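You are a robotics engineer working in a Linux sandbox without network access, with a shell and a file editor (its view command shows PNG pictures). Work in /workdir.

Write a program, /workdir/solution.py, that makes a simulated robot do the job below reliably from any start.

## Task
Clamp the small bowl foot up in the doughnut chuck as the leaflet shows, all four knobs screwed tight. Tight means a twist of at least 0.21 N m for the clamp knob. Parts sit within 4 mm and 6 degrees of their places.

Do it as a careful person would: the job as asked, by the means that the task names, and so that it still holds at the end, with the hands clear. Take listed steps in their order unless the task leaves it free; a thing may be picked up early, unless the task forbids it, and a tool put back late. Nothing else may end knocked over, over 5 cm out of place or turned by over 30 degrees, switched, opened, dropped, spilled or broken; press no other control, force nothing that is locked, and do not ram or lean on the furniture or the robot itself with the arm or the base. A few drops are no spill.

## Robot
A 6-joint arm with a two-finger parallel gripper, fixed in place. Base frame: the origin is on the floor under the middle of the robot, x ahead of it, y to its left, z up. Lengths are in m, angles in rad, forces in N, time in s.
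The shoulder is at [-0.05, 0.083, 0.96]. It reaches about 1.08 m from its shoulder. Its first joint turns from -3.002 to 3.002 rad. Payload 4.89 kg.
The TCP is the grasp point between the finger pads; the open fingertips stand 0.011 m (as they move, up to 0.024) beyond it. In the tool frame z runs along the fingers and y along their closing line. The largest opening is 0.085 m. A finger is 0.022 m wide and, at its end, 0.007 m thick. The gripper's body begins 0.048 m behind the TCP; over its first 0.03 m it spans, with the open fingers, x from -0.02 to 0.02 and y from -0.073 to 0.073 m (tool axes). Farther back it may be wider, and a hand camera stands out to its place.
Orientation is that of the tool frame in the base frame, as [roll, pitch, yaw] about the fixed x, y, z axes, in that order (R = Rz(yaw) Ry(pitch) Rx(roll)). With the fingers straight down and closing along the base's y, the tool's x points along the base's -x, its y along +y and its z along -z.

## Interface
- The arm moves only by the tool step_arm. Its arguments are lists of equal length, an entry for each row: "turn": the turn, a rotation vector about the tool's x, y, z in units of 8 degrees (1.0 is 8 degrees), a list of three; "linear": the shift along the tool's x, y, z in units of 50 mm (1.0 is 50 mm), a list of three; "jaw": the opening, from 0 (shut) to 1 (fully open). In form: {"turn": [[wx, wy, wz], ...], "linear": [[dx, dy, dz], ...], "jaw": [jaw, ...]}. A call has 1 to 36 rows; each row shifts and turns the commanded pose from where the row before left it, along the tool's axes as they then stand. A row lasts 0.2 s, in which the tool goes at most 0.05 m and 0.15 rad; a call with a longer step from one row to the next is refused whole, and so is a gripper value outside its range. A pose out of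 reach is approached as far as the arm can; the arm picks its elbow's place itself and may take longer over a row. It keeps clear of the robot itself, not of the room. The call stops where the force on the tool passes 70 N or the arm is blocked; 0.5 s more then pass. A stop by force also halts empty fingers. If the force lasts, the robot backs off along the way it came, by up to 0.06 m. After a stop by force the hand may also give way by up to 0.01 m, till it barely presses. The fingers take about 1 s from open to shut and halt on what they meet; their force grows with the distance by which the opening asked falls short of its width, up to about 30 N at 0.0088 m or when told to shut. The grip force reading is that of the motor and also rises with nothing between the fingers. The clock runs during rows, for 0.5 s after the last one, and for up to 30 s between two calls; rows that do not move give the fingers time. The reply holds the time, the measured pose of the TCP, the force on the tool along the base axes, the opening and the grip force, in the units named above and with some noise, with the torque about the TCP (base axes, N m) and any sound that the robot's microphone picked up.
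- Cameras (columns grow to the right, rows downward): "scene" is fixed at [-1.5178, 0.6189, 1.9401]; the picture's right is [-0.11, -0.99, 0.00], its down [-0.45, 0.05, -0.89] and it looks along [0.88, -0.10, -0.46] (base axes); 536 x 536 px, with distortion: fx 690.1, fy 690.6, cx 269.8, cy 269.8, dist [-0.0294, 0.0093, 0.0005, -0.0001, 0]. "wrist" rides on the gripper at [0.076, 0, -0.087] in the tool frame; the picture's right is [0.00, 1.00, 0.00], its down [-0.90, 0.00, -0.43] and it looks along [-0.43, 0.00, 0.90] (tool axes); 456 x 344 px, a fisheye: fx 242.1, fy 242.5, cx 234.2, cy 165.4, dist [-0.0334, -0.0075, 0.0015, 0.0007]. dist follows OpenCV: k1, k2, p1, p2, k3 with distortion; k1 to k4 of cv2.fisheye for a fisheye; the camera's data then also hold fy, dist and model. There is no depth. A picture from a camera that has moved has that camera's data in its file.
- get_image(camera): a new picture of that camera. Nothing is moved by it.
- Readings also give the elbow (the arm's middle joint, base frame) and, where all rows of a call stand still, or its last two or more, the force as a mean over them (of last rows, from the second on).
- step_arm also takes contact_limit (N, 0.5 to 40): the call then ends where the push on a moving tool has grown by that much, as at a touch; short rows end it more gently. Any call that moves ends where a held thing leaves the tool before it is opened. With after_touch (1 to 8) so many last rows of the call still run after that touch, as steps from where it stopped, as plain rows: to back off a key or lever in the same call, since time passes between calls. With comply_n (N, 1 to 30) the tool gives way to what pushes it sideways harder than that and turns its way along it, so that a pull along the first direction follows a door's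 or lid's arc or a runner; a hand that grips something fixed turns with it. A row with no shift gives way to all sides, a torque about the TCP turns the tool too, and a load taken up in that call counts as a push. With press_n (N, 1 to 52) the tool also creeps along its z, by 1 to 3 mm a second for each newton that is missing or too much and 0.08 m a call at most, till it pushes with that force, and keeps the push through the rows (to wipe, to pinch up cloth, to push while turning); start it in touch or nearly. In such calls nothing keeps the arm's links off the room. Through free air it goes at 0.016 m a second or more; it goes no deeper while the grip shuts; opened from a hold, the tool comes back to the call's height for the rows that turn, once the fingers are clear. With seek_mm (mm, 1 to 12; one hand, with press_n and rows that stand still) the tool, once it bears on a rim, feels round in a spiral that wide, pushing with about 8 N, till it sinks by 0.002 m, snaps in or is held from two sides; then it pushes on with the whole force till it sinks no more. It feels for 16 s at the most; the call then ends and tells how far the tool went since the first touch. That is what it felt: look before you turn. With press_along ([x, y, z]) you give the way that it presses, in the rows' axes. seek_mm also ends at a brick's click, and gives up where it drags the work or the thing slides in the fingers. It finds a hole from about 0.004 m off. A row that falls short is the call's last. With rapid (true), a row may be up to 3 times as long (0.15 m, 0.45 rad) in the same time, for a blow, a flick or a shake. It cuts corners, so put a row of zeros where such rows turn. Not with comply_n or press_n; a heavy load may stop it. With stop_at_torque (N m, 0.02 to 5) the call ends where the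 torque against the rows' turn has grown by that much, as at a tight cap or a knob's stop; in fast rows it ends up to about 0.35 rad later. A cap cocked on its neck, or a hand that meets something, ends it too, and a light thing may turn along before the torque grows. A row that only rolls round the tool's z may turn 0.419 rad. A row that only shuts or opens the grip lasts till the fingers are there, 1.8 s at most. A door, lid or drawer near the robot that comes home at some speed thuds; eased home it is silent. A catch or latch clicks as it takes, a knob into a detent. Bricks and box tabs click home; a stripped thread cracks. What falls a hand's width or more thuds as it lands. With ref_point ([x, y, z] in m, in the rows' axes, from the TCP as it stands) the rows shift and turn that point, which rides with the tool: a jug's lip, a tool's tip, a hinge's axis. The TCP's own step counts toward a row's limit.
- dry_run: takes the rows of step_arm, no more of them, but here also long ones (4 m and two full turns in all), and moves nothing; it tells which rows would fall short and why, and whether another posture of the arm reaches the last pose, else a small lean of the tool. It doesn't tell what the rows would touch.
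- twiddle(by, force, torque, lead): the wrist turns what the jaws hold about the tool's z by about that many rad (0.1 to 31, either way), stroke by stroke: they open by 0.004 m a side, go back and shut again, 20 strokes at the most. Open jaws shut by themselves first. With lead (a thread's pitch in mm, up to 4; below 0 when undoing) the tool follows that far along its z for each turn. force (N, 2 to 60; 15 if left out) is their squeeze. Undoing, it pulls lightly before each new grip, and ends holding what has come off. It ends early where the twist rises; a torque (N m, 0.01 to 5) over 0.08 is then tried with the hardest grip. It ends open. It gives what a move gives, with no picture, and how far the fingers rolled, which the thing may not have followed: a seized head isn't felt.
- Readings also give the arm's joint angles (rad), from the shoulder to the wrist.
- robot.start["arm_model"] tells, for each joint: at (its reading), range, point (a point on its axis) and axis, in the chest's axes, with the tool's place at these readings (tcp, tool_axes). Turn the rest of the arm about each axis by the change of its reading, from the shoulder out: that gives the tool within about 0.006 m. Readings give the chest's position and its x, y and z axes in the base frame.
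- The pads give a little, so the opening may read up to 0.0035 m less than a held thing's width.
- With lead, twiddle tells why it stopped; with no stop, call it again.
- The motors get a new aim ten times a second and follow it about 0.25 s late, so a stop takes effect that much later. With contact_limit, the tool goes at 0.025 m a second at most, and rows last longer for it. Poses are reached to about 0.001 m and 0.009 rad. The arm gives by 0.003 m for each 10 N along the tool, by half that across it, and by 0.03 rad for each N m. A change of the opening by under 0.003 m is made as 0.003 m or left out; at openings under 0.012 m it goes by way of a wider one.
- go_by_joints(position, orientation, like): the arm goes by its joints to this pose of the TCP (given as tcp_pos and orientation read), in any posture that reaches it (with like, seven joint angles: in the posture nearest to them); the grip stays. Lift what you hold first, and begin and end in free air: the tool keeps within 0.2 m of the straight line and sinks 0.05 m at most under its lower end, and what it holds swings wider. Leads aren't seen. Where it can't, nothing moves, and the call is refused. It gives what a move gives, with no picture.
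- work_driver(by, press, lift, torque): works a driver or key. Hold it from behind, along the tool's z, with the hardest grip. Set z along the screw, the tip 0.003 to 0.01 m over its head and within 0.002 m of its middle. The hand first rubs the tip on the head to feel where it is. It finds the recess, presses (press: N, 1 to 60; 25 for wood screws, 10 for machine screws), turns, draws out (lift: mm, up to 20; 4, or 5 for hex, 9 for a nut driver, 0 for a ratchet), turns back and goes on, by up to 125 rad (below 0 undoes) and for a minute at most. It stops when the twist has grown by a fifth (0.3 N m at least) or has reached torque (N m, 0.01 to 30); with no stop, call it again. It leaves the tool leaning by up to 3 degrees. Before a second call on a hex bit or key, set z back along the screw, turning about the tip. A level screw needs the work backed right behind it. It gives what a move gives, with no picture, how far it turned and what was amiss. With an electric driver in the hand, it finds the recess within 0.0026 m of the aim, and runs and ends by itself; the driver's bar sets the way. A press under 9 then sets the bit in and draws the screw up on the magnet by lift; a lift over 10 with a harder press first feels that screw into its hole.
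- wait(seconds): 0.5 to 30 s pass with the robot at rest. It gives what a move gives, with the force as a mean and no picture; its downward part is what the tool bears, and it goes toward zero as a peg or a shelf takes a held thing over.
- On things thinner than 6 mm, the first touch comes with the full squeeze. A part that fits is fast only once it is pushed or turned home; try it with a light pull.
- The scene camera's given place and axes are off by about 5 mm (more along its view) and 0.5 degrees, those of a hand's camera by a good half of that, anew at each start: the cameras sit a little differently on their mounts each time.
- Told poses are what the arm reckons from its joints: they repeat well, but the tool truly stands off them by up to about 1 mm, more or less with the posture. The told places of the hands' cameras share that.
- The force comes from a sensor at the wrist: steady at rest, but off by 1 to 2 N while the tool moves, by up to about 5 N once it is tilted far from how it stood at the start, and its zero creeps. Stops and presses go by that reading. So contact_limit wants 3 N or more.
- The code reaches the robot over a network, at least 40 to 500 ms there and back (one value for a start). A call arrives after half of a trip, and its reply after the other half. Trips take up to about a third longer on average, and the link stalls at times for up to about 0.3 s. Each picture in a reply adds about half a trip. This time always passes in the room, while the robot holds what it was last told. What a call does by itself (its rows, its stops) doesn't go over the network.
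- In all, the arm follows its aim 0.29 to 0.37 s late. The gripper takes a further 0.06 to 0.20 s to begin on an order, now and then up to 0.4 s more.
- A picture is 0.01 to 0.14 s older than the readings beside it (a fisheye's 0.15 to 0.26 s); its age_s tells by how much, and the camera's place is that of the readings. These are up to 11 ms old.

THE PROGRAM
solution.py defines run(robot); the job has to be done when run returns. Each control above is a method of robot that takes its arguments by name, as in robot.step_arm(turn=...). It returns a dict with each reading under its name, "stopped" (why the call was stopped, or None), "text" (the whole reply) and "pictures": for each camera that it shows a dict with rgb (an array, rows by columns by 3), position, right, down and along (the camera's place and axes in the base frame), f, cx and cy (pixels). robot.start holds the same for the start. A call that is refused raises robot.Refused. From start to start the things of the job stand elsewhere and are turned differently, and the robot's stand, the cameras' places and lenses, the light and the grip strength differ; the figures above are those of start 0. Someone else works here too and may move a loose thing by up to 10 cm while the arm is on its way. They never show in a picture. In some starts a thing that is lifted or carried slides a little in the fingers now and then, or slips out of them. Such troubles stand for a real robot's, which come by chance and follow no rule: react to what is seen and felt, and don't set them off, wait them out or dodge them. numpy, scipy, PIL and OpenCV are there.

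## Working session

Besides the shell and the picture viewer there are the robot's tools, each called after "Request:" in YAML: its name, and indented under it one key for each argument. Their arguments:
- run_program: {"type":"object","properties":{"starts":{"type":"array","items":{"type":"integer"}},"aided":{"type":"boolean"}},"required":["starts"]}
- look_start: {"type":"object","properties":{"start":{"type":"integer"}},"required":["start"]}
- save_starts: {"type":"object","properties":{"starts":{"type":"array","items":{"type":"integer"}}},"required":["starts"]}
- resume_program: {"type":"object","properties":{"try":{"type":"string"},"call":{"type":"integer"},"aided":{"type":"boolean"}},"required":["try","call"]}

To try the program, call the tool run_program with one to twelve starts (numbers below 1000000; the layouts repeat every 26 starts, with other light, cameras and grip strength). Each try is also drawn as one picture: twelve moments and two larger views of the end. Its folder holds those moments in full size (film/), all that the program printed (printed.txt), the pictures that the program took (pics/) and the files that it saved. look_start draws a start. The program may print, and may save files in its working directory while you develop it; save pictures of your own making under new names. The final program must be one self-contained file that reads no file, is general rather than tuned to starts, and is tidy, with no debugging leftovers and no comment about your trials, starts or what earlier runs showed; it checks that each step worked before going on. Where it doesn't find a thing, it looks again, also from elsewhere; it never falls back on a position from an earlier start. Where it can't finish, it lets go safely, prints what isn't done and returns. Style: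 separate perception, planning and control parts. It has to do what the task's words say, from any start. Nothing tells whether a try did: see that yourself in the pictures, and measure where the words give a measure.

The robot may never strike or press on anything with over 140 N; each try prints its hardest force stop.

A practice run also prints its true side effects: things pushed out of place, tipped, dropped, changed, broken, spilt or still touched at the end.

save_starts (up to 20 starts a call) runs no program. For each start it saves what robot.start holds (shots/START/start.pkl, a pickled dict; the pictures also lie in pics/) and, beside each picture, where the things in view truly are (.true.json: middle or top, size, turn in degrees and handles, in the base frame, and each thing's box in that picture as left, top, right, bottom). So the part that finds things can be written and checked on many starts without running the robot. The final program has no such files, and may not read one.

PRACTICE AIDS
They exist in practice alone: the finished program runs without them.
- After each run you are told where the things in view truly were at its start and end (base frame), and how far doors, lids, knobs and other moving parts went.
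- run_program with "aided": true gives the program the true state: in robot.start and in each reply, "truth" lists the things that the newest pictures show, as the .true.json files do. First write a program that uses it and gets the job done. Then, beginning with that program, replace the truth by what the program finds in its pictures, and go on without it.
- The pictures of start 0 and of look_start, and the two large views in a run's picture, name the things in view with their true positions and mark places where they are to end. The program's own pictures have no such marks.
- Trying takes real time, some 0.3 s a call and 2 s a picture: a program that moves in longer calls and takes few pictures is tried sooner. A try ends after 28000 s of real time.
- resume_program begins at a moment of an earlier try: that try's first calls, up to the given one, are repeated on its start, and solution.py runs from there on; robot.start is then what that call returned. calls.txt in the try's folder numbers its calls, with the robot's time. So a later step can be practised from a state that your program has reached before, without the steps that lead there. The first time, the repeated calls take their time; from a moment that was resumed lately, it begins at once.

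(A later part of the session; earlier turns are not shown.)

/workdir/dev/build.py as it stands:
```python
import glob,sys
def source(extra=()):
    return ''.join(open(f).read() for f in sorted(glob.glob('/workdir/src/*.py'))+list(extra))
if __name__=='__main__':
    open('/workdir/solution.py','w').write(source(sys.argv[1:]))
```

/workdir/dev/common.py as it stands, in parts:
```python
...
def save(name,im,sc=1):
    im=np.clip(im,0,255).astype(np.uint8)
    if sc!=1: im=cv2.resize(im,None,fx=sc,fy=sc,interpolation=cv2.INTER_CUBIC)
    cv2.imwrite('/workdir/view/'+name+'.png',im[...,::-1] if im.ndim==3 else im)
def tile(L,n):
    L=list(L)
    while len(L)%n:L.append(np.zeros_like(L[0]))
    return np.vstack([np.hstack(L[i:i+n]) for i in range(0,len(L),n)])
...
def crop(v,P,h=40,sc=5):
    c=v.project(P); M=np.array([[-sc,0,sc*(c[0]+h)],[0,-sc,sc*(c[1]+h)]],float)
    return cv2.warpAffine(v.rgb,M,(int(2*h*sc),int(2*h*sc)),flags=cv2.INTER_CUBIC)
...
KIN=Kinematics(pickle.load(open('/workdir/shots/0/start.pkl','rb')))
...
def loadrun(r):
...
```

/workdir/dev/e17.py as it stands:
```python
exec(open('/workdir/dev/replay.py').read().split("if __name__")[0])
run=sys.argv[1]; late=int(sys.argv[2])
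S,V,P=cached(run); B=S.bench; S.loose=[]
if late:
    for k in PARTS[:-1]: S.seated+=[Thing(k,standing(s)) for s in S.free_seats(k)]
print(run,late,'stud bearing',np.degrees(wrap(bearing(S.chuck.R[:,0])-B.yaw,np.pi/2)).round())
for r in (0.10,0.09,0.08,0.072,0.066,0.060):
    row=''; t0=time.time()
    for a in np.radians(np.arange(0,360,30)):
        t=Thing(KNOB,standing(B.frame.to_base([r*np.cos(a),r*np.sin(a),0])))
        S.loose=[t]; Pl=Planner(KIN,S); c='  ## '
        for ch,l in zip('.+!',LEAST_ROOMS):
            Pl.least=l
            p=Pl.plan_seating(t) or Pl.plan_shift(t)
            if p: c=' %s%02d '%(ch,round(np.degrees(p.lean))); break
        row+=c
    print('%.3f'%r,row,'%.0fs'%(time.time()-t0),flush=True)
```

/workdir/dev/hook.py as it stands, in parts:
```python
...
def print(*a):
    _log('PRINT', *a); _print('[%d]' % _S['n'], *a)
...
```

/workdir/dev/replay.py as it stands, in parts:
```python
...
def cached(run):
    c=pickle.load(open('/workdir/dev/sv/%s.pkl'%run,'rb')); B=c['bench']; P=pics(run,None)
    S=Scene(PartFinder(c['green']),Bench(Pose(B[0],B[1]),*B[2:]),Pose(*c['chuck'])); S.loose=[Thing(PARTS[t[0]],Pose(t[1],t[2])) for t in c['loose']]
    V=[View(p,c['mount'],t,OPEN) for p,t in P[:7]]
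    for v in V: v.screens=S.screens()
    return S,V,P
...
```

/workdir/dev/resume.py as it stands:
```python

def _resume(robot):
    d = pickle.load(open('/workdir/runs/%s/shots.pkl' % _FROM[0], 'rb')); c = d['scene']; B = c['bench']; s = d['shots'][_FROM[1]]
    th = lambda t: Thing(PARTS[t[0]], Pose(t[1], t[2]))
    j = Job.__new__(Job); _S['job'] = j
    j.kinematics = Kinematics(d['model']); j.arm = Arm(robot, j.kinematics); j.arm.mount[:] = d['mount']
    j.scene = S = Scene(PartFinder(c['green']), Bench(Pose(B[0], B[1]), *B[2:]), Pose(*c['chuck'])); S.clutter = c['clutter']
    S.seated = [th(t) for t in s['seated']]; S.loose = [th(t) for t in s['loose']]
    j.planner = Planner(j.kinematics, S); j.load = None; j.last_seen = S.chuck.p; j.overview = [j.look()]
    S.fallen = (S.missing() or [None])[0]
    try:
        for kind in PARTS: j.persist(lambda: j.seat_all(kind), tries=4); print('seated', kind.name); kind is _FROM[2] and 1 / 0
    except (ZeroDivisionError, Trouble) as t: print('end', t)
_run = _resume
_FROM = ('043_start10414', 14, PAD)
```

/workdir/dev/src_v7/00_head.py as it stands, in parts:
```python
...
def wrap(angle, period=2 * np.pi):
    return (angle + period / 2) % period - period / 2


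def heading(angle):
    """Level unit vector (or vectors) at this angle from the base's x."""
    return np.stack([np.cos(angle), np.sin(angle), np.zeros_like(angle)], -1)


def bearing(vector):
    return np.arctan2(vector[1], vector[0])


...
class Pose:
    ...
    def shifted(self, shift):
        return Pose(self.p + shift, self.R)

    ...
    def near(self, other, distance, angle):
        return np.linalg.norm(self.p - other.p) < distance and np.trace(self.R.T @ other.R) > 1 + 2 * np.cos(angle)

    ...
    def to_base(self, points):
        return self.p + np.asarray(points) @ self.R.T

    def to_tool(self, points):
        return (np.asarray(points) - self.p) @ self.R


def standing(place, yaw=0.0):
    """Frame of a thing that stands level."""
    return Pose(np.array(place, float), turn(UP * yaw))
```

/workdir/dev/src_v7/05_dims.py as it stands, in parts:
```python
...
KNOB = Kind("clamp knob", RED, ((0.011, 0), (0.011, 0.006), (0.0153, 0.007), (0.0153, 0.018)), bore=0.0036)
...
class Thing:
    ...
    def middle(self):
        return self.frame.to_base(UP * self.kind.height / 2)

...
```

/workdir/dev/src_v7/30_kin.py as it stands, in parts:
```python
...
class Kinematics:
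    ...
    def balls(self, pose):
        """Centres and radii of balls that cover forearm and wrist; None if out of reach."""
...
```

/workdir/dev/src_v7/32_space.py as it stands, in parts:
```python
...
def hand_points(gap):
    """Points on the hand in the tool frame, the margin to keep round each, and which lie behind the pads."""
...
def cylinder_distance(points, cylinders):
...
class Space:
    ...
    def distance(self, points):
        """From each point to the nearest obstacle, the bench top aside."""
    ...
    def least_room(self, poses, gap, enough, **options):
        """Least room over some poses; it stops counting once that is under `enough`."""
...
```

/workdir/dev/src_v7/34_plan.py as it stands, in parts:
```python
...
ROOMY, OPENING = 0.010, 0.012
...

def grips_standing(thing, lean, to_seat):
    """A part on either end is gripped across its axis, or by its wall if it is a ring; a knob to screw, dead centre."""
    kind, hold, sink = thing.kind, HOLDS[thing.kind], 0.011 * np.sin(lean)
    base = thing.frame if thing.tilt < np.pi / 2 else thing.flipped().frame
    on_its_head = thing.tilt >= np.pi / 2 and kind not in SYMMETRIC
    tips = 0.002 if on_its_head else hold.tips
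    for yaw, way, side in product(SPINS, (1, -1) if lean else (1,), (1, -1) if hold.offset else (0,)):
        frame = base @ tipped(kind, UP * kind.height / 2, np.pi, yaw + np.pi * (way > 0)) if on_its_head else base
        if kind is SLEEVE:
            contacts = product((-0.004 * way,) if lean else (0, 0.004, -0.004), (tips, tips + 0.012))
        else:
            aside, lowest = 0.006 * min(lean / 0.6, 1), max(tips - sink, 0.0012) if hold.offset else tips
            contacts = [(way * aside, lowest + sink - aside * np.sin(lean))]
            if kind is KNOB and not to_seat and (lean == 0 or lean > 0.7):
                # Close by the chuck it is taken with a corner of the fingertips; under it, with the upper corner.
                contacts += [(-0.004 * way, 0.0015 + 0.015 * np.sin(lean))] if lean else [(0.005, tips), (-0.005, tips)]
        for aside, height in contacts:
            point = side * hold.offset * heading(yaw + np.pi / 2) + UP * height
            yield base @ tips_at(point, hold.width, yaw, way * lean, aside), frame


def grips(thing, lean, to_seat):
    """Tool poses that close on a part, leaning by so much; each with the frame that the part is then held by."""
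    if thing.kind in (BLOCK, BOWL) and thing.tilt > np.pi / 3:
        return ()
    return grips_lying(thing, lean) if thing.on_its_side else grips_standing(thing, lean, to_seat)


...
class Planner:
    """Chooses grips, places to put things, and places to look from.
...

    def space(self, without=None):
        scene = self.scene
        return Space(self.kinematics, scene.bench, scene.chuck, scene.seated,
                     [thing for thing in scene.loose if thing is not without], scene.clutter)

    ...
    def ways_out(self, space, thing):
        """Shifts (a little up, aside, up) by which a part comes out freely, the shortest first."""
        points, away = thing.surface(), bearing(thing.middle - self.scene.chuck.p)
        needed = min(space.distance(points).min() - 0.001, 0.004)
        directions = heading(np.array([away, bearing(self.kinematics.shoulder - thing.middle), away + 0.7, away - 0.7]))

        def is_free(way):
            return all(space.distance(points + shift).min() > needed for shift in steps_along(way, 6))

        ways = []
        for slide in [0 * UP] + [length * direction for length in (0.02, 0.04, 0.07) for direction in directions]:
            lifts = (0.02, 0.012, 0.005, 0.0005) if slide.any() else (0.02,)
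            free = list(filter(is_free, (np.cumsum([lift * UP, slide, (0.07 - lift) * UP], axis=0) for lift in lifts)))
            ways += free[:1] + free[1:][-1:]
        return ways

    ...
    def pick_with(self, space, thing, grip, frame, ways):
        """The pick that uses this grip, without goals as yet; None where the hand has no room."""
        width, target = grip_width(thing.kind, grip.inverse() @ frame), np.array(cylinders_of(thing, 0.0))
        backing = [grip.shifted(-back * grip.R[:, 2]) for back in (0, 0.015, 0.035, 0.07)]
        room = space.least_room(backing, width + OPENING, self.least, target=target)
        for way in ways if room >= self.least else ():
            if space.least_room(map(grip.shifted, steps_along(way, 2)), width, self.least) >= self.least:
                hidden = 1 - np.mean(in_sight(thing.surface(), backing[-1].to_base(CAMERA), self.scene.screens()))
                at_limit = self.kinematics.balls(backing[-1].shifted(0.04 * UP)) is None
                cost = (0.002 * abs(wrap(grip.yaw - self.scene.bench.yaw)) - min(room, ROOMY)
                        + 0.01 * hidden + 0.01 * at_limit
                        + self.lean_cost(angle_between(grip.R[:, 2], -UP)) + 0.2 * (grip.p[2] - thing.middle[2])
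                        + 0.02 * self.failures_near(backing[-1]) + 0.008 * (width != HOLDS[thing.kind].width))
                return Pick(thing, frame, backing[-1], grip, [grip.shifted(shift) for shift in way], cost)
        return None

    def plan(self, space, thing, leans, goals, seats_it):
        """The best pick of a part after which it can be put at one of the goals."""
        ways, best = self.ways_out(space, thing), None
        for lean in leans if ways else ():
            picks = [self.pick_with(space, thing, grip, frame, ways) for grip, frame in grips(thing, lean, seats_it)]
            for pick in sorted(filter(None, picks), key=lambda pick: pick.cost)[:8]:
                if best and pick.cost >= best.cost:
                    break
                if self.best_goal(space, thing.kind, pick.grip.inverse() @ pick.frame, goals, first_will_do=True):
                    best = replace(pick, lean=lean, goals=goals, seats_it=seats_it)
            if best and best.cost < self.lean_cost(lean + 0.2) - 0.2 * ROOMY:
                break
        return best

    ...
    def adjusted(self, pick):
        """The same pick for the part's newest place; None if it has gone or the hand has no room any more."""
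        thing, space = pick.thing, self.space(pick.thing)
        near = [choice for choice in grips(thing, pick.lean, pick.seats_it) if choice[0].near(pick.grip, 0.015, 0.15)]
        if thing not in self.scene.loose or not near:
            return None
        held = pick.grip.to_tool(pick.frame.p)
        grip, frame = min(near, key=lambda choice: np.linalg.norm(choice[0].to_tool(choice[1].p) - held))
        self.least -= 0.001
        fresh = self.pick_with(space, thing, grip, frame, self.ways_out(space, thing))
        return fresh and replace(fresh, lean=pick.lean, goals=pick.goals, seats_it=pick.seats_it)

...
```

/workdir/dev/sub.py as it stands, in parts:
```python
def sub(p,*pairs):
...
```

Request:
run_program:
  starts: [10402,10403,10404,10406,10407,10408,10409,10412,10413,10416,10418,10419]

```text
start 10402: the program ran to its end; ended at 1424 s after 305 calls; force stops 0; side effects: none; picture: runs/046_start10402/film.png
truly, at the start (base frame, m): centring block middle [0.692, 0.331, 0.76], turned -42.0 degrees; rim pad middle [0.252, 0.806, 0.744], turned -51.0 degrees; small tenoned bowl middle [0.545, 0.266, 0.77], turned 160.0 degrees; cork collar middle [0.12, 0.702, 0.744], turned 25.0 degrees; clamp ring middle [0.42, 0.5, 0.746], turned -133.0 degrees; stop sleeve middle [0.66, 0.12, 0.771], turned 128.0 degrees; stop sleeve middle [0.657, 0.21, 0.771], turned 172.0 degrees; stop sleeve middle [0.76, 0.282, 0.771], turned 163.0 degrees; stop sleeve middle [0.62, 0.182, 0.771], turned -173.0 degrees; clamp knob middle [0.247, 0.612, 0.749], turned -161.0 degrees; clamp knob middle [0.395, 0.326, 0.749], turned -104.0 degrees; clamp knob middle [0.315, 0.642, 0.749], turned 86.0 degrees; clamp knob middle [0.337, 0.386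, 0.749], turned 123.0 degrees
truly, at the end (base frame, m): rim pad middle [0.55, 0.413, 0.8], turned -50.0 degrees; small tenoned bowl middle [0.55, 0.413, 0.834], turned 160.0 degrees; cork collar middle [0.551, 0.413, 0.854], turned 26.0 degrees; clamp ring middle [0.55, 0.412, 0.864], turned -135.0 degrees; stop sleeve middle [0.55, 0.333, 0.827], turned 158.0 degrees; stop sleeve middle [0.55, 0.491, 0.827], turned -167.0 degrees; stop sleeve middle [0.472, 0.412, 0.827], turned 157.0 degrees; clamp knob middle [0.55, 0.333, 0.88], turned 119.0 degrees; clamp knob middle [0.55, 0.491, 0.88], turned -178.0 degrees; clamp knob middle [0.471, 0.412, 0.88], turned 12.0 degrees; clamp knob middle [0.629, 0.412, 0.88], turned 43.0 degrees; doughnut chuck leaflet middle [0.678, 0.564, 0.887], turned -45.0 degrees
[22] Trying again: the fingers shut to 0 mm instead of 32 mm.
[305] Done: the bowl is clamped and all four knobs are tight.
calls 305 pics 59 cpu 40

start 10403: the program ran to its end; ended at 1371 s after 292 calls; force stops 0; side effects: none; picture: runs/046_start10403/film.png
truly, at the start (base frame, m): centring block middle [0.727, 0.332, 0.76], turned -48.0 degrees; rim pad middle [0.343, 0.801, 0.744], turned -88.0 degrees; small tenoned bowl middle [0.659, 0.195, 0.77], turned -44.0 degrees; cork collar middle [0.131, 0.639, 0.744], turned 146.0 degrees; clamp ring middle [0.424, 0.554, 0.746], turned -56.0 degrees; stop sleeve middle [0.847, 0.236, 0.771], turned -14.0 degrees; stop sleeve middle [0.741, 0.092, 0.771], turned -82.0 degrees; stop sleeve middle [0.601, 0.294, 0.771], turned -96.0 degrees; stop sleeve middle [0.647, 0.466, 0.771], turned -58.0 degrees; clamp knob middle [0.507, 0.261, 0.749], turned 65.0 degrees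; clamp knob middle [0.28, 0.616, 0.749], turned 132.0 degrees; clamp knob middle [0.165, 0.778, 0.749], turned 175.0 degrees; clamp knob middle [0.24, 0.665, 0.749], turned -48.0 degrees
truly, at the end (base frame, m): rim pad middle [0.551, 0.411, 0.8], turned -89.0 degrees; small tenoned bowl middle [0.551, 0.413, 0.834], turned -44.0 degrees; cork collar middle [0.55, 0.413, 0.854], turned 144.0 degrees; clamp ring middle [0.55, 0.412, 0.864], turned -45.0 degrees; stop sleeve middle [0.55, 0.333, 0.827], turned 47.0 degrees; stop sleeve middle [0.472, 0.412, 0.827], turned -37.0 degrees; stop sleeve middle [0.55, 0.491, 0.827], turned -28.0 degrees; clamp knob middle [0.471, 0.412, 0.88], turned 3.0 degrees; clamp knob middle [0.629, 0.412, 0.88], turned 53.0 degrees; clamp knob middle [0.55, 0.333, 0.88], turned 97.0 degrees; clamp knob middle [0.55, 0.491, 0.88], turned -128.0 degrees; doughnut chuck leaflet middle [0.658, 0.59, 0.887], turned -45.0 degrees
[292] Done: the bowl is clamped and all four knobs are tight.
calls 292 pics 58 cpu 37

start 10404: the program ran to its end; ended at 1437 s after 314 calls; force stops 0; side effects: none; picture: runs/046_start10404/film.png
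truly, at the start (base frame, m): centring block middle [0.875, 0.386, 0.76], turned -39.0 degrees; rim pad middle [0.425, 0.838, 0.744], turned 129.0 degrees; small tenoned bowl middle [0.776, 0.289, 0.77], turned -62.0 degrees; cork collar middle [0.308, 0.685, 0.744], turned -157.0 degrees; clamp ring middle [0.584, 0.636, 0.746], turned -46.0 degrees; stop sleeve middle [1.002, 0.398, 0.771], turned -24.0 degrees; stop sleeve middle [0.663, 0.267, 0.771], turned 54.0 degrees; stop sleeve middle [0.629, 0.497, 0.771], turned -5.0 degrees; stop sleeve middle [0.904, 0.254, 0.771], turned -135.0 degrees; clamp knob middle [0.536, 0.501, 0.749], turned -134.0 degrees; clamp knob middle [0.605, 0.414, 0.749], turned 26.0 degrees; clamp knob middle [0.429, 0.606, 0.749], turned -19.0 degrees; clamp knob middle [0.478, 0.72, 0.749], turned 125.0 degrees
truly, at the end (base frame, m): rim pad middle [0.727, 0.447, 0.8], turned 176.0 degrees; small tenoned bowl middle [0.727, 0.447, 0.834], turned -62.0 degrees; cork collar middle [0.726, 0.448, 0.854], turned -158.0 degrees; clamp ring middle [0.727, 0.447, 0.864], turned -45.0 degrees; stop sleeve middle [0.727, 0.527, 0.827], turned -129.0 degrees; stop sleeve middle [0.648, 0.447, 0.827], turned 24.0 degrees; stop sleeve middle [0.727, 0.368, 0.827], turned 86.0 degrees; clamp knob middle [0.727, 0.368, 0.88], turned 142.0 degrees; clamp knob middle [0.648, 0.447, 0.88], turned -14.0 degrees; clamp knob middle [0.806, 0.447, 0.88], turned -102.0 degrees; clamp knob middle [0.727, 0.526, 0.88], turned 85.0 degrees; doughnut chuck leaflet middle [0.835, 0.625, 0.887], turned -45.0 degrees
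[50] Trying again: the fingers shut to 0 mm instead of 19 mm.
[314] Done: the bowl is clamped and all four knobs are tight.
calls 314 pics 61 cpu 42

start 10406: the program ran to its end; ended at 1457 s after 323 calls; force stops 0; side effects: none; picture: runs/046_start10406/film.png
truly, at the start (base frame, m): centring block middle [0.802, 0.089, 0.76], turned 135.0 degrees; rim pad middle [0.316, 0.746, 0.744], turned 159.0 degrees; small tenoned bowl middle [0.707, 0.205, 0.77], turned -100.0 degrees; cork collar middle [0.225, 0.596, 0.744], turned 46.0 degrees; clamp ring middle [0.486, 0.525, 0.746], turned -45.0 degrees; stop sleeve middle [0.852, 0.167, 0.771], turned -72.0 degrees; stop sleeve middle [0.519, 0.242, 0.771], turned -109.0 degrees; stop sleeve middle [0.838, 0.246, 0.771], turned -92.0 degrees; stop sleeve middle [0.929, 0.161, 0.771], turned 154.0 degrees; clamp knob middle [0.373, 0.374, 0.749], turned 113.0 degrees; clamp knob middle [0.473, 0.276, 0.749], turned 51.0 degrees; clamp knob middle [0.5, 0.338, 0.749], turned -127.0 degrees; clamp knob middle [0.346, 0.434, 0.749], turned 46.0 degrees
truly, at the end (base frame, m): rim pad middle [0.62, 0.341, 0.8], turned 159.0 degrees; small tenoned bowl middle [0.621, 0.341, 0.834], turned -100.0 degrees; cork collar middle [0.622, 0.341, 0.854], turned 45.0 degrees; clamp ring middle [0.621, 0.341, 0.864], turned -45.0 degrees; stop sleeve middle [0.541, 0.341, 0.827], turned -72.0 degrees; stop sleeve middle [0.621, 0.421, 0.827], turned -76.0 degrees; stop sleeve middle [0.621, 0.262, 0.827], turned -146.0 degrees; clamp knob middle [0.542, 0.341, 0.88], turned 75.0 degrees; clamp knob middle [0.7, 0.341, 0.88], turned -28.0 degrees; clamp knob middle [0.621, 0.262, 0.88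], turned -141.0 degrees; clamp knob middle [0.621, 0.42, 0.88], turned -34.0 degrees; doughnut chuck leaflet middle [0.73, 0.518, 0.887], turned -44.0 degrees
[24] Trying again: the fingers shut to 0 mm instead of 32 mm.
[323] Done: the bowl is clamped and all four knobs are tight.
calls 323 pics 66 cpu 63

start 10407: the program ran to its end; ended at 1489 s after 302 calls; force stops 0; side effects: none; picture: runs/046_start10407/film.png
truly, at the start (base frame, m): centring block middle [0.646, 0.321, 0.76], turned 163.0 degrees; rim pad middle [0.327, 0.699, 0.744], turned 134.0 degrees; small tenoned bowl middle [0.527, 0.205, 0.77], turned 111.0 degrees; cork collar middle [0.236, 0.85, 0.744], turned -141.0 degrees; clamp ring middle [0.416, 0.513, 0.746], turned -36.0 degrees; stop sleeve middle [0.841, 0.264, 0.771], turned 54.0 degrees; stop sleeve middle [0.651, 0.168, 0.771], turned -46.0 degrees; stop sleeve middle [0.847, 0.443, 0.771], turned -151.0 degrees; stop sleeve middle [0.719, 0.116, 0.771], turned 46.0 degrees; clamp knob middle [0.257, 0.613, 0.749], turned 173.0 degrees; clamp knob middle [0.046, 0.708, 0.749], turned -29.0 degrees; clamp knob middle [0.277, 0.451, 0.749], turned -45.0 degrees; clamp knob middle [0.463, 0.318, 0.749], turned 53.0 degrees; doughnut chuck leaflet middle [0.613, 0.628, 0.887], turned -46.0 degrees
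truly, at the end (base frame, m): rim pad middle [0.551, 0.411, 0.8], turned 135.0 degrees; small tenoned bowl middle [0.551, 0.412, 0.834], turned 111.0 degrees; cork collar middle [0.551, 0.411, 0.854], turned -142.0 degrees; clamp ring middle [0.549, 0.412, 0.864], turned -45.0 degrees; stop sleeve middle [0.55, 0.333, 0.827], turned -17.0 degrees; stop sleeve middle [0.471, 0.412, 0.827], turned 180.0 degrees; stop sleeve middle [0.55, 0.491, 0.827], turned 106.0 degrees; clamp knob middle [0.55, 0.491, 0.88], turned 92.0 degrees; clamp knob middle [0.471, 0.412, 0.88], turned -110.0 degrees; clamp knob middle [0.629, 0.412, 0.88], turned -127.0 degrees; clamp knob middle [0.55, 0.333, 0.88], turned 30.0 degrees; doughnut chuck leaflet middle [0.613, 0.628, 0.887], turned -46.0 degrees
[302] Done: the bowl is clamped and all four knobs are tight.
calls 302 pics 60 cpu 35

start 10408: the program ran to its end; ended at 1385 s after 297 calls; force stops 0; side effects: none; picture: runs/046_start10408/film.png
truly, at the start (base frame, m): centring block middle [0.939, 0.382, 0.76], turned 21.0 degrees; rim pad middle [0.463, 0.813, 0.744], turned 76.0 degrees; small tenoned bowl middle [0.719, 0.302, 0.77], turned -11.0 degrees; cork collar middle [0.296, 0.726, 0.744], turned -2.0 degrees; clamp ring middle [0.566, 0.588, 0.746], turned -44.0 degrees; stop sleeve middle [0.909, 0.274, 0.771], turned -113.0 degrees; stop sleeve middle [0.596, 0.42, 0.771], turned -45.0 degrees; stop sleeve middle [0.814, 0.214, 0.771], turned -95.0 degrees; stop sleeve middle [0.841, 0.152, 0.771], turned 117.0 degrees; clamp knob middle [0.601, 0.351, 0.749], turned 45.0 degrees; clamp knob middle [0.536, 0.433, 0.749], turned 124.0 degrees; clamp knob middle [0.467,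 0.494, 0.749], turned 69.0 degrees; clamp knob middle [0.394, 0.644, 0.749], turned 166.0 degrees; shaft guide middle [0.197, 0.857, 0.744], turned -45.0 degrees; mill spring middle [0.133, 0.878, 0.748], turned -45.0 degrees
truly, at the end (base frame, m): rim pad middle [0.691, 0.482, 0.8], turned 74.0 degrees; small tenoned bowl middle [0.691, 0.483, 0.834], turned -11.0 degrees; cork collar middle [0.69, 0.483, 0.854], turned -3.0 degrees; clamp ring middle [0.691, 0.482, 0.864], turned -45.0 degrees; stop sleeve middle [0.613, 0.483, 0.827], turned -83.0 degrees; stop sleeve middle [0.692, 0.404, 0.827], turned -15.0 degrees; stop sleeve middle [0.692, 0.561, 0.827], turned -95.0 degrees; clamp knob middle [0.692, 0.561, 0.88], turned 28.0 degrees; clamp knob middle [0.771, 0.482, 0.88], turned 101.0 degrees; clamp knob middle [0.613, 0.482, 0.88], turned 50.0 degrees; clamp knob middle [0.692, 0.403, 0.88], turned 93.0 degrees; doughnut chuck leaflet middle [0.799, 0.661, 0.887], turned -45.0 degrees
[297] Done: the bowl is clamped and all four knobs are tight.
calls 297 pics 57 cpu 45

start 10409: the program ran to its end; ended at 1385 s after 295 calls; force stops 0; side effects: none; picture: runs/046_start10409/film.png
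truly, at the start (base frame, m): centring block middle [0.459, -0.881, 0.76], turned 168.0 degrees; rim pad middle [0.925, -0.335, 0.744], turned -41.0 degrees; small tenoned bowl middle [0.352, -0.634, 0.77], turned -143.0 degrees; cork collar middle [0.79, -0.161, 0.744], turned -27.0 degrees; clamp ring middle [0.663, -0.466, 0.746], turned -124.0 degrees; stop sleeve middle [0.31, -0.763, 0.771], turned 78.0 degrees; stop sleeve middle [0.57, -0.681, 0.771], turned -48.0 degrees; stop sleeve middle [0.202, -0.744, 0.771], turned 102.0 degrees; stop sleeve middle [0.352, -0.785, 0.771], turned -137.0 degrees; clamp knob middle [0.449, -0.746, 0.749], turned 22.0 degrees; clamp knob middle [0.687, -0.213, 0.749], turned -11.0 degrees; clamp knob middle [0.644, -0.279, 0.749], turned -17.0 degrees; clamp knob middle [0.51, -0.347, 0.749], turned -129.0 degrees
truly, at the end (base frame, m): rim pad middle [0.517, -0.586, 0.8], turned -26.0 degrees; small tenoned bowl middle [0.517, -0.586, 0.834], turned -145.0 degrees; cork collar middle [0.518, -0.585, 0.854], turned -27.0 degrees; clamp ring middle [0.517, -0.585, 0.864], turned -135.0 degrees; stop sleeve middle [0.439, -0.586, 0.827], turned 123.0 degrees; stop sleeve middle [0.597, -0.586, 0.827], turned -168.0 degrees; stop sleeve middle [0.518, -0.507, 0.827], turned -167.0 degrees; clamp knob middle [0.517, -0.665, 0.88], turned -61.0 degrees; clamp knob middle [0.517, -0.507, 0.88], turned -53.0 degrees; clamp knob middle [0.438, -0.586, 0.88], turned -42.0 degrees; clamp knob middle [0.596, -0.586, 0.88], turned -152.0 degrees; doughnut chuck leaflet middle [0.696, -0.694, 0.887], turned -135.0 degrees
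[295] Done: the bowl is clamped and all four knobs are tight.
calls 295 pics 57 cpu 44

start 10412: the program ran to its end; ended at 1352 s after 293 calls; force stops 0; side effects: none; picture: runs/046_start10412/film.png
truly, at the start (base frame, m): centring block middle [0.939, 0.311, 0.76], turned 111.0 degrees; rim pad middle [0.48, 0.784, 0.744], turned 132.0 degrees; small tenoned bowl middle [0.763, 0.272, 0.77], turned -66.0 degrees; cork collar middle [0.248, 0.677, 0.744], turned -23.0 degrees; clamp ring middle [0.521, 0.526, 0.746], turned -38.0 degrees; stop sleeve middle [0.836, 0.111, 0.771], turned 160.0 degrees; stop sleeve middle [0.557, 0.287, 0.771], turned -158.0 degrees; stop sleeve middle [0.636, 0.245, 0.771], turned 76.0 degrees; stop sleeve middle [0.769, 0.129, 0.771], turned 150.0 degrees; clamp knob middle [0.483, 0.332, 0.749], turned 87.0 degrees; clamp knob middle [0.362, 0.473, 0.749], turned 39.0 degrees; clamp knob middle [0.377, 0.609, 0.749], turned -56.0 degrees; clamp knob middle [0.305, 0.562, 0.749], turned -50.0 degrees
truly, at the end (base frame, m): rim pad middle [0.656, 0.376, 0.8], turned 133.0 degrees; small tenoned bowl middle [0.657, 0.377, 0.834], turned -66.0 degrees; cork collar middle [0.657, 0.375, 0.854], turned -22.0 degrees; clamp ring middle [0.656, 0.376, 0.864], turned -45.0 degrees; stop sleeve middle [0.656, 0.297, 0.827], turned -128.0 degrees; stop sleeve middle [0.578, 0.377, 0.827], turned 76.0 degrees; stop sleeve middle [0.656, 0.456, 0.827], turned 165.0 degrees; clamp knob middle [0.656, 0.297, 0.88], turned 68.0 degrees; clamp knob middle [0.656, 0.455, 0.88], turned 14.0 degrees; clamp knob middle [0.577, 0.376, 0.88], turned -138.0 degrees; clamp knob middle [0.735, 0.376, 0.88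], turned -115.0 degrees; doughnut chuck leaflet middle [0.764, 0.555, 0.887], turned -45.0 degrees
[293] Done: the bowl is clamped and all four knobs are tight.
calls 293 pics 57 cpu 44

start 10413: the program ran to its end; ended at 1392 s after 292 calls; force stops 0; side effects: none; picture: runs/046_start10413/film.png
truly, at the start (base frame, m): centring block middle [0.87, 0.262, 0.76], turned 78.0 degrees; rim pad middle [0.345, 0.777, 0.744], turned 134.0 degrees; small tenoned bowl middle [0.711, 0.197, 0.77], turned -146.0 degrees; cork collar middle [0.21, 0.677, 0.744], turned 145.0 degrees; clamp ring middle [0.49, 0.539, 0.746], turned -47.0 degrees; stop sleeve middle [0.775, 0.337, 0.771], turned 30.0 degrees; stop sleeve middle [0.6, 0.257, 0.771], turned -45.0 degrees; stop sleeve middle [0.791, 0.08, 0.771], turned -74.0 degrees; stop sleeve middle [0.819, 0.393, 0.771], turned 124.0 degrees; clamp knob middle [0.479, 0.313, 0.749], turned 109.0 degrees; clamp knob middle [0.535, 0.284, 0.749], turned -99.0 degrees; clamp knob middle [0.339, 0.51, 0.749], turned -49.0 degrees; clamp knob middle [0.266, 0.557, 0.749], turned -78.0 degrees
truly, at the end (base frame, m): rim pad middle [0.62, 0.412, 0.8], turned 134.0 degrees; small tenoned bowl middle [0.621, 0.413, 0.834], turned -146.0 degrees; cork collar middle [0.62, 0.413, 0.854], turned 144.0 degrees; clamp ring middle [0.62, 0.412, 0.864], turned -45.0 degrees; stop sleeve middle [0.62, 0.333, 0.827], turned 60.0 degrees; stop sleeve middle [0.621, 0.491, 0.827], turned -15.0 degrees; stop sleeve middle [0.542, 0.412, 0.827], turned 16.0 degrees; clamp knob middle [0.542, 0.412, 0.88], turned 29.0 degrees; clamp knob middle [0.621, 0.333, 0.88], turned -106.0 degrees; clamp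 knob middle [0.7, 0.412, 0.88], turned -105.0 degrees; clamp knob middle [0.621, 0.491, 0.88], turned -155.0 degrees; doughnut chuck leaflet middle [0.68, 0.643, 0.887], turned -44.0 degrees
[292] Done: the bowl is clamped and all four knobs are tight.
calls 292 pics 57 cpu 52

start 10416: the program ran to its end; ended at 1235 s after 291 calls; force stops 0; side effects: none; picture: runs/046_start10416/film.png
truly, at the start (base frame, m): centring block middle [0.931, 0.362, 0.76], turned -71.0 degrees; rim pad middle [0.294, 0.826, 0.744], turned 66.0 degrees; small tenoned bowl middle [0.606, 0.257, 0.77], turned -50.0 degrees; cork collar middle [0.16, 0.708, 0.744], turned -164.0 degrees; clamp ring middle [0.397, 0.625, 0.746], turned -30.0 degrees; stop sleeve middle [0.686, 0.177, 0.771], turned -39.0 degrees; stop sleeve middle [0.723, 0.111, 0.771], turned -94.0 degrees; stop sleeve middle [0.796, 0.386, 0.771], turned -81.0 degrees; stop sleeve middle [0.735, 0.185, 0.771], turned 170.0 degrees; clamp knob middle [0.485, 0.495, 0.749], turned 150.0 degrees; clamp knob middle [0.461, 0.367, 0.749], turned -79.0 degrees; clamp knob middle [0.269, 0.519, 0.749], turned 126.0 degrees; shaft guide middle [0.091, 0.822, 0.744], turned -45.0 degrees; mill spring middle [0.027, 0.843, 0.748], turned -45.0 degrees; ring burr middle [-0.005, 0.896, 0.749], turned -45.0 degrees; brass spacer middle [0.098, 0.899, 0.744], turned -45.0 degrees
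truly, at the end (base frame, m): rim pad middle [0.586, 0.446, 0.8], turned 67.0 degrees; small tenoned bowl middle [0.585, 0.447, 0.834], turned -50.0 degrees; cork collar middle [0.585, 0.448, 0.854], turned -165.0 degrees; clamp ring middle [0.586, 0.447, 0.864], turned -45.0 degrees; stop sleeve middle [0.586, 0.367, 0.827], turned -9.0 degrees; stop sleeve middle [0.586, 0.527, 0.827], turned -51.0 degrees; stop sleeve middle [0.506, 0.447, 0.827], turned 170.0 degrees; clamp knob middle [0.585, 0.368, 0.88], turned 156.0 degrees; clamp knob middle [0.506, 0.447, 0.88], turned -151.0 degrees; clamp knob middle [0.585, 0.526, 0.88], turned 89.0 degrees; doughnut chuck leaflet middle [0.704, 0.618, 0.887], turned -45.0 degrees
[22] Trying again: the fingers shut to 0 mm instead of 32 mm.
[267] Trying again: the hand has no room to take the clamp knob.
[270] Trying again: the hand has no room to take the clamp knob.
[272] Trying again: the hand has no room to take the clamp knob.
[274] Trying again: the hand has no room to take the clamp knob.
[276] Trying again: the hand has no room to take the clamp knob.
[278] Trying again: the hand has no room to take the clamp knob.
[280] Trying again: the hand has no room to take the clamp knob.
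[282] Trying again: the hand has no room to take the clamp knob.
[284] Trying again: the hand has no room to take the clamp knob.
[286] Trying again: the hand has no room to take the clamp knob.
[288] Trying again: the hand has no room to take the clamp knob.
[290] Stopped: the hand has no room to take the clamp knob. Not done: clamp knob.
calls 291 pics 65 cpu 116

start 10418: the program ran to its end; ended at 1544 s after 303 calls; force stops 0; side effects: none; picture: runs/046_start10418/film.png
truly, at the start (base frame, m): centring block middle [0.779, 0.291, 0.76], turned -135.0 degrees; rim pad middle [0.419, 0.771, 0.744], turned 35.0 degrees; small tenoned bowl middle [0.613, 0.217, 0.77], turned 47.0 degrees; cork collar middle [0.286, 0.682, 0.744], turned -89.0 degrees; clamp ring middle [0.549, 0.505, 0.746], turned -135.0 degrees; stop sleeve middle [0.898, 0.251, 0.771], turned 96.0 degrees; stop sleeve middle [0.844, 0.114, 0.771], turned 13.0 degrees; stop sleeve middle [0.915, 0.363, 0.771], turned 106.0 degrees; stop sleeve middle [0.857, 0.186, 0.771], turned 120.0 degrees; clamp knob middle [0.516, 0.337, 0.749], turned -166.0 degrees; clamp knob middle [0.412, 0.403, 0.749], turned 31.0 degrees; clamp knob middle [0.395, 0.597, 0.749], turned -148.0 degrees; clamp knob middle [0.337, 0.556, 0.749], turned -156.0 degrees
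truly, at the end (base frame, m): rim pad middle [0.657, 0.376, 0.8], turned 35.0 degrees; small tenoned bowl middle [0.657, 0.376, 0.834], turned 48.0 degrees; cork collar middle [0.657, 0.376, 0.854], turned -90.0 degrees; clamp ring middle [0.656, 0.377, 0.864], turned -135.0 degrees; stop sleeve middle [0.657, 0.298, 0.827], turned 126.0 degrees; stop sleeve middle [0.578, 0.377, 0.827], turned 14.0 degrees; stop sleeve middle [0.656, 0.456, 0.827], turned 135.0 degrees; clamp knob middle [0.577, 0.376, 0.88], turned 126.0 degrees; clamp knob middle [0.656, 0.455, 0.88], turned -48.0 degrees; clamp knob middle [0.735, 0.376, 0.88], turned 132.0 degrees; clamp knob middle [0.656, 0.297, 0.88], turned 122.0 degrees; doughnut chuck leaflet middle [0.764, 0.555, 0.887], turned -45.0 degrees
[55] Trying again: the part left the fingers.
[149] Trying again: the stop sleeve is not where it was, or something has come in its way.
[303] Done: the bowl is clamped and all four knobs are tight.
calls 303 pics 63 cpu 64

start 10419: the program ran to its end; ended at 1453 s after 326 calls; force stops 0; side effects: none; picture: runs/046_start10419/film.png
truly, at the start (base frame, m): centring block middle [0.792, 0.198, 0.76], turned -156.0 degrees; rim pad middle [0.392, 0.878, 0.744], turned 108.0 degrees; small tenoned bowl middle [0.662, 0.277, 0.77], turned 130.0 degrees; cork collar middle [0.321, 0.693, 0.744], turned -65.0 degrees; clamp ring middle [0.553, 0.578, 0.746], turned -57.0 degrees; stop sleeve middle [0.875, 0.289, 0.771], turned 16.0 degrees; stop sleeve middle [0.95, 0.357, 0.771], turned 76.0 degrees; stop sleeve middle [0.788, 0.074, 0.771], turned 0.0 degrees; stop sleeve middle [0.805, 0.438, 0.771], turned 112.0 degrees; clamp knob middle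 [0.514, 0.392, 0.749], turned 173.0 degrees; clamp knob middle [0.412, 0.505, 0.749], turned -54.0 degrees; clamp knob middle [0.569, 0.364, 0.749], turned -158.0 degrees; clamp knob middle [0.407, 0.636, 0.749], turned 127.0 degrees
truly, at the end (base frame, m): rim pad middle [0.657, 0.447, 0.8], turned 122.0 degrees; small tenoned bowl middle [0.657, 0.448, 0.834], turned 130.0 degrees; cork collar middle [0.656, 0.448, 0.854], turned -65.0 degrees; clamp ring middle [0.656, 0.447, 0.864], turned -45.0 degrees; stop sleeve middle [0.656, 0.368, 0.827], turned 72.0 degrees; stop sleeve middle [0.577, 0.448, 0.827], turned 91.0 degrees; stop sleeve middle [0.657, 0.527, 0.827], turned 119.0 degrees; clamp knob middle [0.577, 0.447, 0.88], turned 113.0 degrees; clamp knob middle [0.735, 0.447, 0.88], turned -133.0 degrees; clamp knob middle [0.656, 0.526, 0.88], turned 145.0 degrees; clamp knob middle [0.656, 0.368, 0.88], turned 80.0 degrees; doughnut chuck leaflet middle [0.764, 0.625, 0.887], turned -45.0 degrees
[55] Trying again: the part left the fingers.
[326] Done: the bowl is clamped and all four knobs are tight.
calls 326 pics 66 cpu 56
```

```bash
cd /workdir && export OMP_NUM_THREADS=1 OPENBLAS_NUM_THREADS=1 && grep -E "TAKE|PRINT|LEAD|TRACES" runs/046_start10416/log.txt | head -8 | cut -c1-130; python3 - <<'E'
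exec(open('/workdir/dev/common.py').read())
d=loadrun('046_start10416')
idx=[i for i,s in enumerate(d['shots']) if 15<=s['n']<=45]; print([(i,d['shots'][i]['n'],d['shots'][i]['tag']) for i in idx])
for i in (idx[3],len(d['shots'])-1):
    S=d['sc'](i); print(i,[(t.kind.name[-5:],S.bench.frame.to_tool(t.middle)[:2].round(3).tolist()) for t in S.loose])
print(S.bench.cards)
n=len(d['shots']); P=S.bench.frame.to_base([0.08,0,0.01])
save('f1',tile([crop(d['view'](i),P,100,2.2) for i in idx[:2]+[n-1]],3))
E
```

```text
 14   28.1 TAKE clamp knob [ 0.107 -0.064  0.009] tilt 0 lean 0 yaw -45 seats False cost 0.0055
 22   54.5 PRINT Trying again: the fingers shut to 0 mm instead of 32 mm.
 27   67.8 TAKE clamp knob [-0.037  0.105  0.009] tilt 0 lean 12 yaw -75 seats False cost 0.0071
 42  106.8 TAKE centring block [ 0.184 -0.305  0.02 ] tilt 0 lean 24 yaw -45 seats True cost 0.0087
 57  155.9 TAKE rim pad [0.062 0.474 0.004] tilt 0 lean 0 yaw 0 seats True cost -0.0052
 77  200.7 TAKE bowl [-0.12  -0.148  0.03 ] tilt 0 lean 0 yaw 0 seats True cost -0.0018
 93  237.3 TAKE cork collar [-0.116  0.486  0.004] tilt 0 lean 0 yaw 0 seats True cost -0.0052
113  282.0 TAKE stop sleeve [ 0.106 -0.192  0.031] tilt 0 lean 0 yaw 0 seats True cost -0.0056
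[(7, 17, 'take'), (8, 25, 'search'), (9, 27, 'search'), (10, 31, 'take'), (11, 38, 'check_load'), (12, 44, 'take')]
10 [('block', [0.184, -0.305]), ('m pad', [0.062, 0.474]), ('bowl', [-0.12, -0.148]), ('ollar', [-0.116, 0.486]), ('leeve', [0.106, -0.192]), ('leeve', [-0.12, -0.262]), ('leeve', [-0.08, -0.291]), ('leeve', [-0.141, -0.334]), (' ring', [-0.006, 0.259]), (' knob', [-0.145, 0.032]), (' knob', [-0.037, 0.105]), (' knob', [-0.173, 0.274]), (' knob', [0.098, -0.003])]
64 []
[(np.float64(0.14499999999999996), np.float64(-0.185), np.float64(0.25)), (np.float64(0.14499999999999988), np.float64(0.6400000000000001), np.float64(0.945))]
```

View /workdir/view/f1.png

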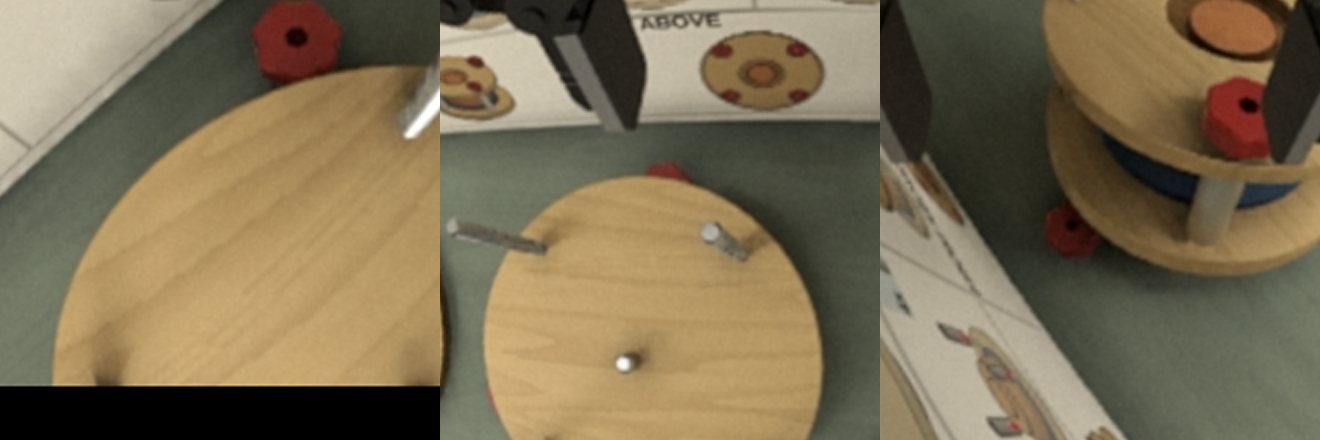

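```bash
cd /workdir && export OMP_NUM_THREADS=1 OPENBLAS_NUM_THREADS=1 && cat > /tmp/ed.py <<'E'
exec(open('dev/sub.py').read())
sub('src/34_plan.py','''def grips_standing(thing, lean, to_seat):
    """A part on either end is gripped across its axis, or by its wall if it is a ring; a knob to screw, dead centre."""
''','''def grips_standing(thing, lean, corner):
    """A part on either end is gripped across its axis, or by its wall if it is a ring.

    A knob may also be held toward the fingertips' upper corner, up to `corner` from their middle.
    """
''',('''            if kind is KNOB and not to_seat and''','''        for aside, height in contacts:'''),
'''        if kind is KNOB and corner:
            up_the_tip = min(0.011 + corner, 0.0135 / max(np.sin(lean), 0.1))
            contacts += [(sign * (0.011 - up_the_tip), max(0.0015 + up_the_tip * np.sin(lean), tips))
                         for sign in ((way,) if lean else (1, -1))]
''','def grips(thing, lean, to_seat):','def grips(thing, lean, corner):',
'grips_standing(thing, lean, to_seat)\n','grips_standing(thing, lean, corner)\n',
'''    def space(self, without=None):''','''    def corner(self, seats_it):
        """How far off the middle of the fingertips a knob may be held; not at all if it is to be screwed on."""
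        return 0.0 if seats_it else 0.005 if self.least > 0 else 0.0075

    def space(self, without=None):''',
'''            picks = [self.pick_with(space, thing, grip, frame, ways) for grip, frame in grips(thing, lean, seats_it)]
''','''            picks = [self.pick_with(space, thing, *choice, ways) for choice in grips(thing, lean, self.corner(seats_it))]
''',
'''        near = [choice for choice in grips(thing, pick.lean, pick.seats_it) if choice[0].near(pick.grip, 0.015, 0.15)]
''','''        near = [choice for choice in grips(thing, pick.lean, self.corner(pick.seats_it))
                if choice[0].near(pick.grip, 0.015, 0.15)]
''',
'''- min(room, ROOMY)
                        + 0.01 * hidden''','''- min(room, ROOMY) - 4 * min(room, 0)
                        + 0.01 * hidden''')
E
python3 /tmp/ed.py; sed -n '/^def grips_standing/,/^def grips(/p' src/34_plan.py; awk 'length>120{print FILENAME": "FNR}' src/*
sed -i 's/for r in (0.10,0.09,0.08,0.072,0.066,0.060)/for r in eval(sys.argv[3])/; s/np.arange(0,360,30)/eval(sys.argv[4])/' dev/e17.py
python3 dev/e17.py 039_start5216 0 "(0.11,0.104,0.098,0.092,0.086)" "range(-75,76,15)" & python3 dev/e17.py 039_start5216 1 "(0.11,0.104,0.098,0.092,0.086)" "range(-75,76,15)" > /tmp/b.txt; wait; cat /tmp/b.txt
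```

```text
def grips_standing(thing, lean, corner):
    """A part on either end is gripped across its axis, or by its wall if it is a ring.

    A knob may also be held toward the fingertips' upper corner, up to `corner` from their middle.
    """
    kind, hold, sink = thing.kind, HOLDS[thing.kind], 0.011 * np.sin(lean)
    base = thing.frame if thing.tilt < np.pi / 2 else thing.flipped().frame
    on_its_head = thing.tilt >= np.pi / 2 and kind not in SYMMETRIC
    tips = 0.002 if on_its_head else hold.tips
    for yaw, way, side in product(SPINS, (1, -1) if lean else (1,), (1, -1) if hold.offset else (0,)):
        frame = base @ tipped(kind, UP * kind.height / 2, np.pi, yaw + np.pi * (way > 0)) if on_its_head else base
        if kind is SLEEVE:
            contacts = product((-0.004 * way,) if lean else (0, 0.004, -0.004), (tips, tips + 0.012))
        else:
            aside, lowest = 0.006 * min(lean / 0.6, 1), max(tips - sink, 0.0012) if hold.offset else tips
            contacts = [(way * aside, lowest + sink - aside * np.sin(lean))]
        if kind is KNOB and corner:
            up_the_tip = min(0.011 + corner, 0.0135 / max(np.sin(lean), 0.1))
            contacts += [(sign * (0.011 - up_the_tip), max(0.0015 + up_the_tip * np.sin(lean), tips))
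                         for sign in ((way,) if lean else (1, -1))]
        for aside, height in contacts:
            point = side * hold.offset * heading(yaw + np.pi / 2) + UP * height
            yield base @ tips_at(point, hold.width, yaw, way * lean, aside), frame


def grips(thing, lean, corner):
src/34_plan.py: 229
039_start5216 0 stud bearing 45.0
0.110  .12  .24  .24  +12  +00  +00  +00  +12  .24  .12  .12  13s
0.104  .24  .24  .24  +12  +12  !00  +12  +12  .24  .24  .24  15s
0.098  .24  .24  .24  +12   ##   ##   ##  +12  .24  .24  .24  22s
0.092  .24  .24  +24  !24   ##   ##   ##  !24  .35  .24  .24  26s
0.086  +35  .35  !24   ##   ##   ##   ##   ##  .54  .35  .35  32s
039_start5216 1 stud bearing 45.0
0.110  .24  .24  .24  !24   ##   ##   ##  +24  .24  .24  .24  27s
0.104  .24  .24  .24  +24   ##   ##   ##  +24  .24  .24  .24  26s
0.098  .24  .24  +24   ##   ##   ##   ##  !24  .35  .24  .24  32s
0.092  +24  .35  +24  !24   ##   ##   ##  !24  .35  .35  .35  33s
0.086  +35  .35   ##   ##   ##   ##   ##   ##  .54  .35  .35  39s
```

```bash
cd /workdir && export OMP_NUM_THREADS=1 OPENBLAS_NUM_THREADS=1 && cat > dev/e19.py <<'E'
exec(open('/workdir/dev/replay.py').read().split("if __name__")[0])
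S,V,P=cached('039_start5216'); B=S.bench; S.loose=[]; Pl=Planner(KIN,S); sp=Pl.space(); print(B.cards[0])
t=Thing(KNOB,standing(B.frame.to_base([0.098,-0.003,0]),B.yaw))
pts,mg,bh=hand_points(0.044)
for lean in (0,4,8,12,16):
    R=[]
    for g,f in grips(t,np.radians(lean),0.0075):
        r=sp.least_room([g.shifted(-b*g.R[:,2]) for b in (0,0.015,0.035,0.07)],0.044,-1); R.append((r,g))
    R.sort(key=lambda x:-x[0])
    for r,g in R[:2]:
        q=g.to_base(pts); dc=cylinder_distance(q,sp.cylinders)-mg; da=sp.distance(q)-mg; card=np.where(da<dc-1e-9,da,1)
        bl=KIN.balls(g)
        print(lean,'room %.4f yaw %.0f'%(r,np.degrees(wrap(g.yaw-B.yaw))),'chuck %.4f'%dc.min(),pts[dc.argmin()],'card %.4f'%card.min(),pts[card.argmin()],'balls',bl and (sp.distance(bl[0])-bl[1])[3:].round(3))
E
python3 dev/e19.py
```

```text
(np.float64(0.145), np.float64(-0.185), np.float64(0.25000000000000006))
0 room -0.0059 yaw 0 chuck -0.0059 [ 0.014   0.02   -0.0162] card 0.0242 [-0.053 -0.018 -0.083] balls [0.091 0.081 0.075 0.05 ]
0 room -0.0097 yaw 0 chuck -0.0097 [ 0.011   0.022  -0.0162] card 0.0312 [-0.053 -0.006 -0.083] balls [0.09  0.083 0.082 0.046]
4 room -0.0031 yaw 0 chuck -0.0031 [ 0.014   0.02   -0.0162] card 0.0157 [-0.053  0.006 -0.083] balls [0.101 0.082 0.057 0.051]
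4 room -0.0072 yaw -15 chuck -0.0072 [ 0.014  -0.02   -0.0162] card 0.0135 [-0.053  0.018 -0.083] balls [0.103 0.084 0.058 0.051]
8 room -0.0010 yaw 0 chuck -0.0010 [ 0.02    0.01   -0.0272] card 0.0074 [-0.053 -0.018 -0.083] balls [0.104 0.084 0.039 0.037]
8 room -0.0043 yaw -15 chuck -0.0043 [ 0.014  -0.02   -0.0162] card 0.0054 [-0.053  0.018 -0.083] balls [0.109 0.087 0.041 0.038]
12 room -0.0004 yaw 0 chuck 0.0005 [ 0.02    0.01   -0.0272] card -0.0004 [-0.053  0.006 -0.083] balls [0.104 0.088 0.021 0.023]
12 room -0.0021 yaw -15 chuck -0.0015 [ 0.014  -0.02   -0.0162] card -0.0021 [-0.053  0.018 -0.083] balls [0.111 0.092 0.023 0.025]
16 room -0.0044 yaw 0 chuck -0.0044 [ 0.014   0.02   -0.0162] card 0.0022 [-0.053  0.006 -0.083] balls [0.108 0.094 0.014 0.019]
16 room -0.0076 yaw -30 chuck -0.0076 [ 0.014  -0.042  -0.0162] card -0.0053 [-0.053  0.018 -0.083] balls [0.123 0.092 0.013 0.017]
```

```bash
cd /workdir && export OMP_NUM_THREADS=1 OPENBLAS_NUM_THREADS=1 && cat > /tmp/ed.py <<'E'
exec(open('dev/sub.py').read())
sub('src/34_plan.py','''        directions = heading(np.array([away, bearing(self.kinematics.shoulder - thing.middle), away + 0.7, away - 0.7]))
''','''        nearer = bearing(self.kinematics.shoulder - thing.middle)
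        directions = heading(np.r_[away, nearer, away + np.array([0.7, -0.7, 1.4, -1.4, np.pi / 2, -np.pi / 2])])
''','''        ways, best = self.ways_out(space, thing), None
''','''        ways, corner, best = self.ways_out(space, thing), self.corner(seats_it), None
''','grips(thing, lean, self.corner(seats_it))]','grips(thing, lean, corner)]')
E
python3 /tmp/ed.py; awk 'length>120{print FILENAME": "FNR}' src/*
python3 dev/e17.py 039_start5216 0 "(0.11,0.104,0.098,0.092,0.086)" "range(-75,76,15)" & python3 dev/e17.py 039_start5216 1 "(0.11,0.104,0.098,0.092,0.086)" "range(-75,76,15)" > /tmp/b.txt; wait; cat /tmp/b.txt
```

```text
039_start5216 0 stud bearing 45.0
0.110  .12  .24  .24  .12  +12  +00  +12  .12  .24  .12  .12  13s
0.104  .24  .24  .24  .12  +12  +12  +12  .12  .24  .24  .24  13s
0.098  .24  .24  .24  +12  !12  !12  !12  +12  .24  .24  .24  23s
0.092  .24  .24  +24  !24  !12   ##  !12  !24  .35  .24  .24  31s
0.086  +35  .35  !24   ##   ##   ##   ##  !24  .54  .35  .35  39s
039_start5216 1 stud bearing 45.0
0.110  .24  .24  .24  !12   ##   ##   ##  +24  .24  .24  .24  35s
0.104  .24  .24  .24  +24   ##   ##   ##  +24  .24  .24  .24  31s
0.098  .24  .24  +24  +24   ##   ##   ##  +24  .35  .24  .24  35s
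0.092  +24  .35  +24  !24   ##   ##   ##  !24  .35  .35  .35  41s
0.086  +35  .35   ##   ##   ##   ##   ##  !24  .54  .35  .35  46s
```

```bash
cd /workdir && sed -i "s/^_FROM = .*/_FROM = ('046_start10416', 10, BLOCK)/; s/^    try:$/    try:\n        j.persist(j.clear_chuck_side, tries=3, needed=False)/" dev/resume.py && python3 dev/build.py dev/hook.py dev/resume.py
```

```text
(no output)
```

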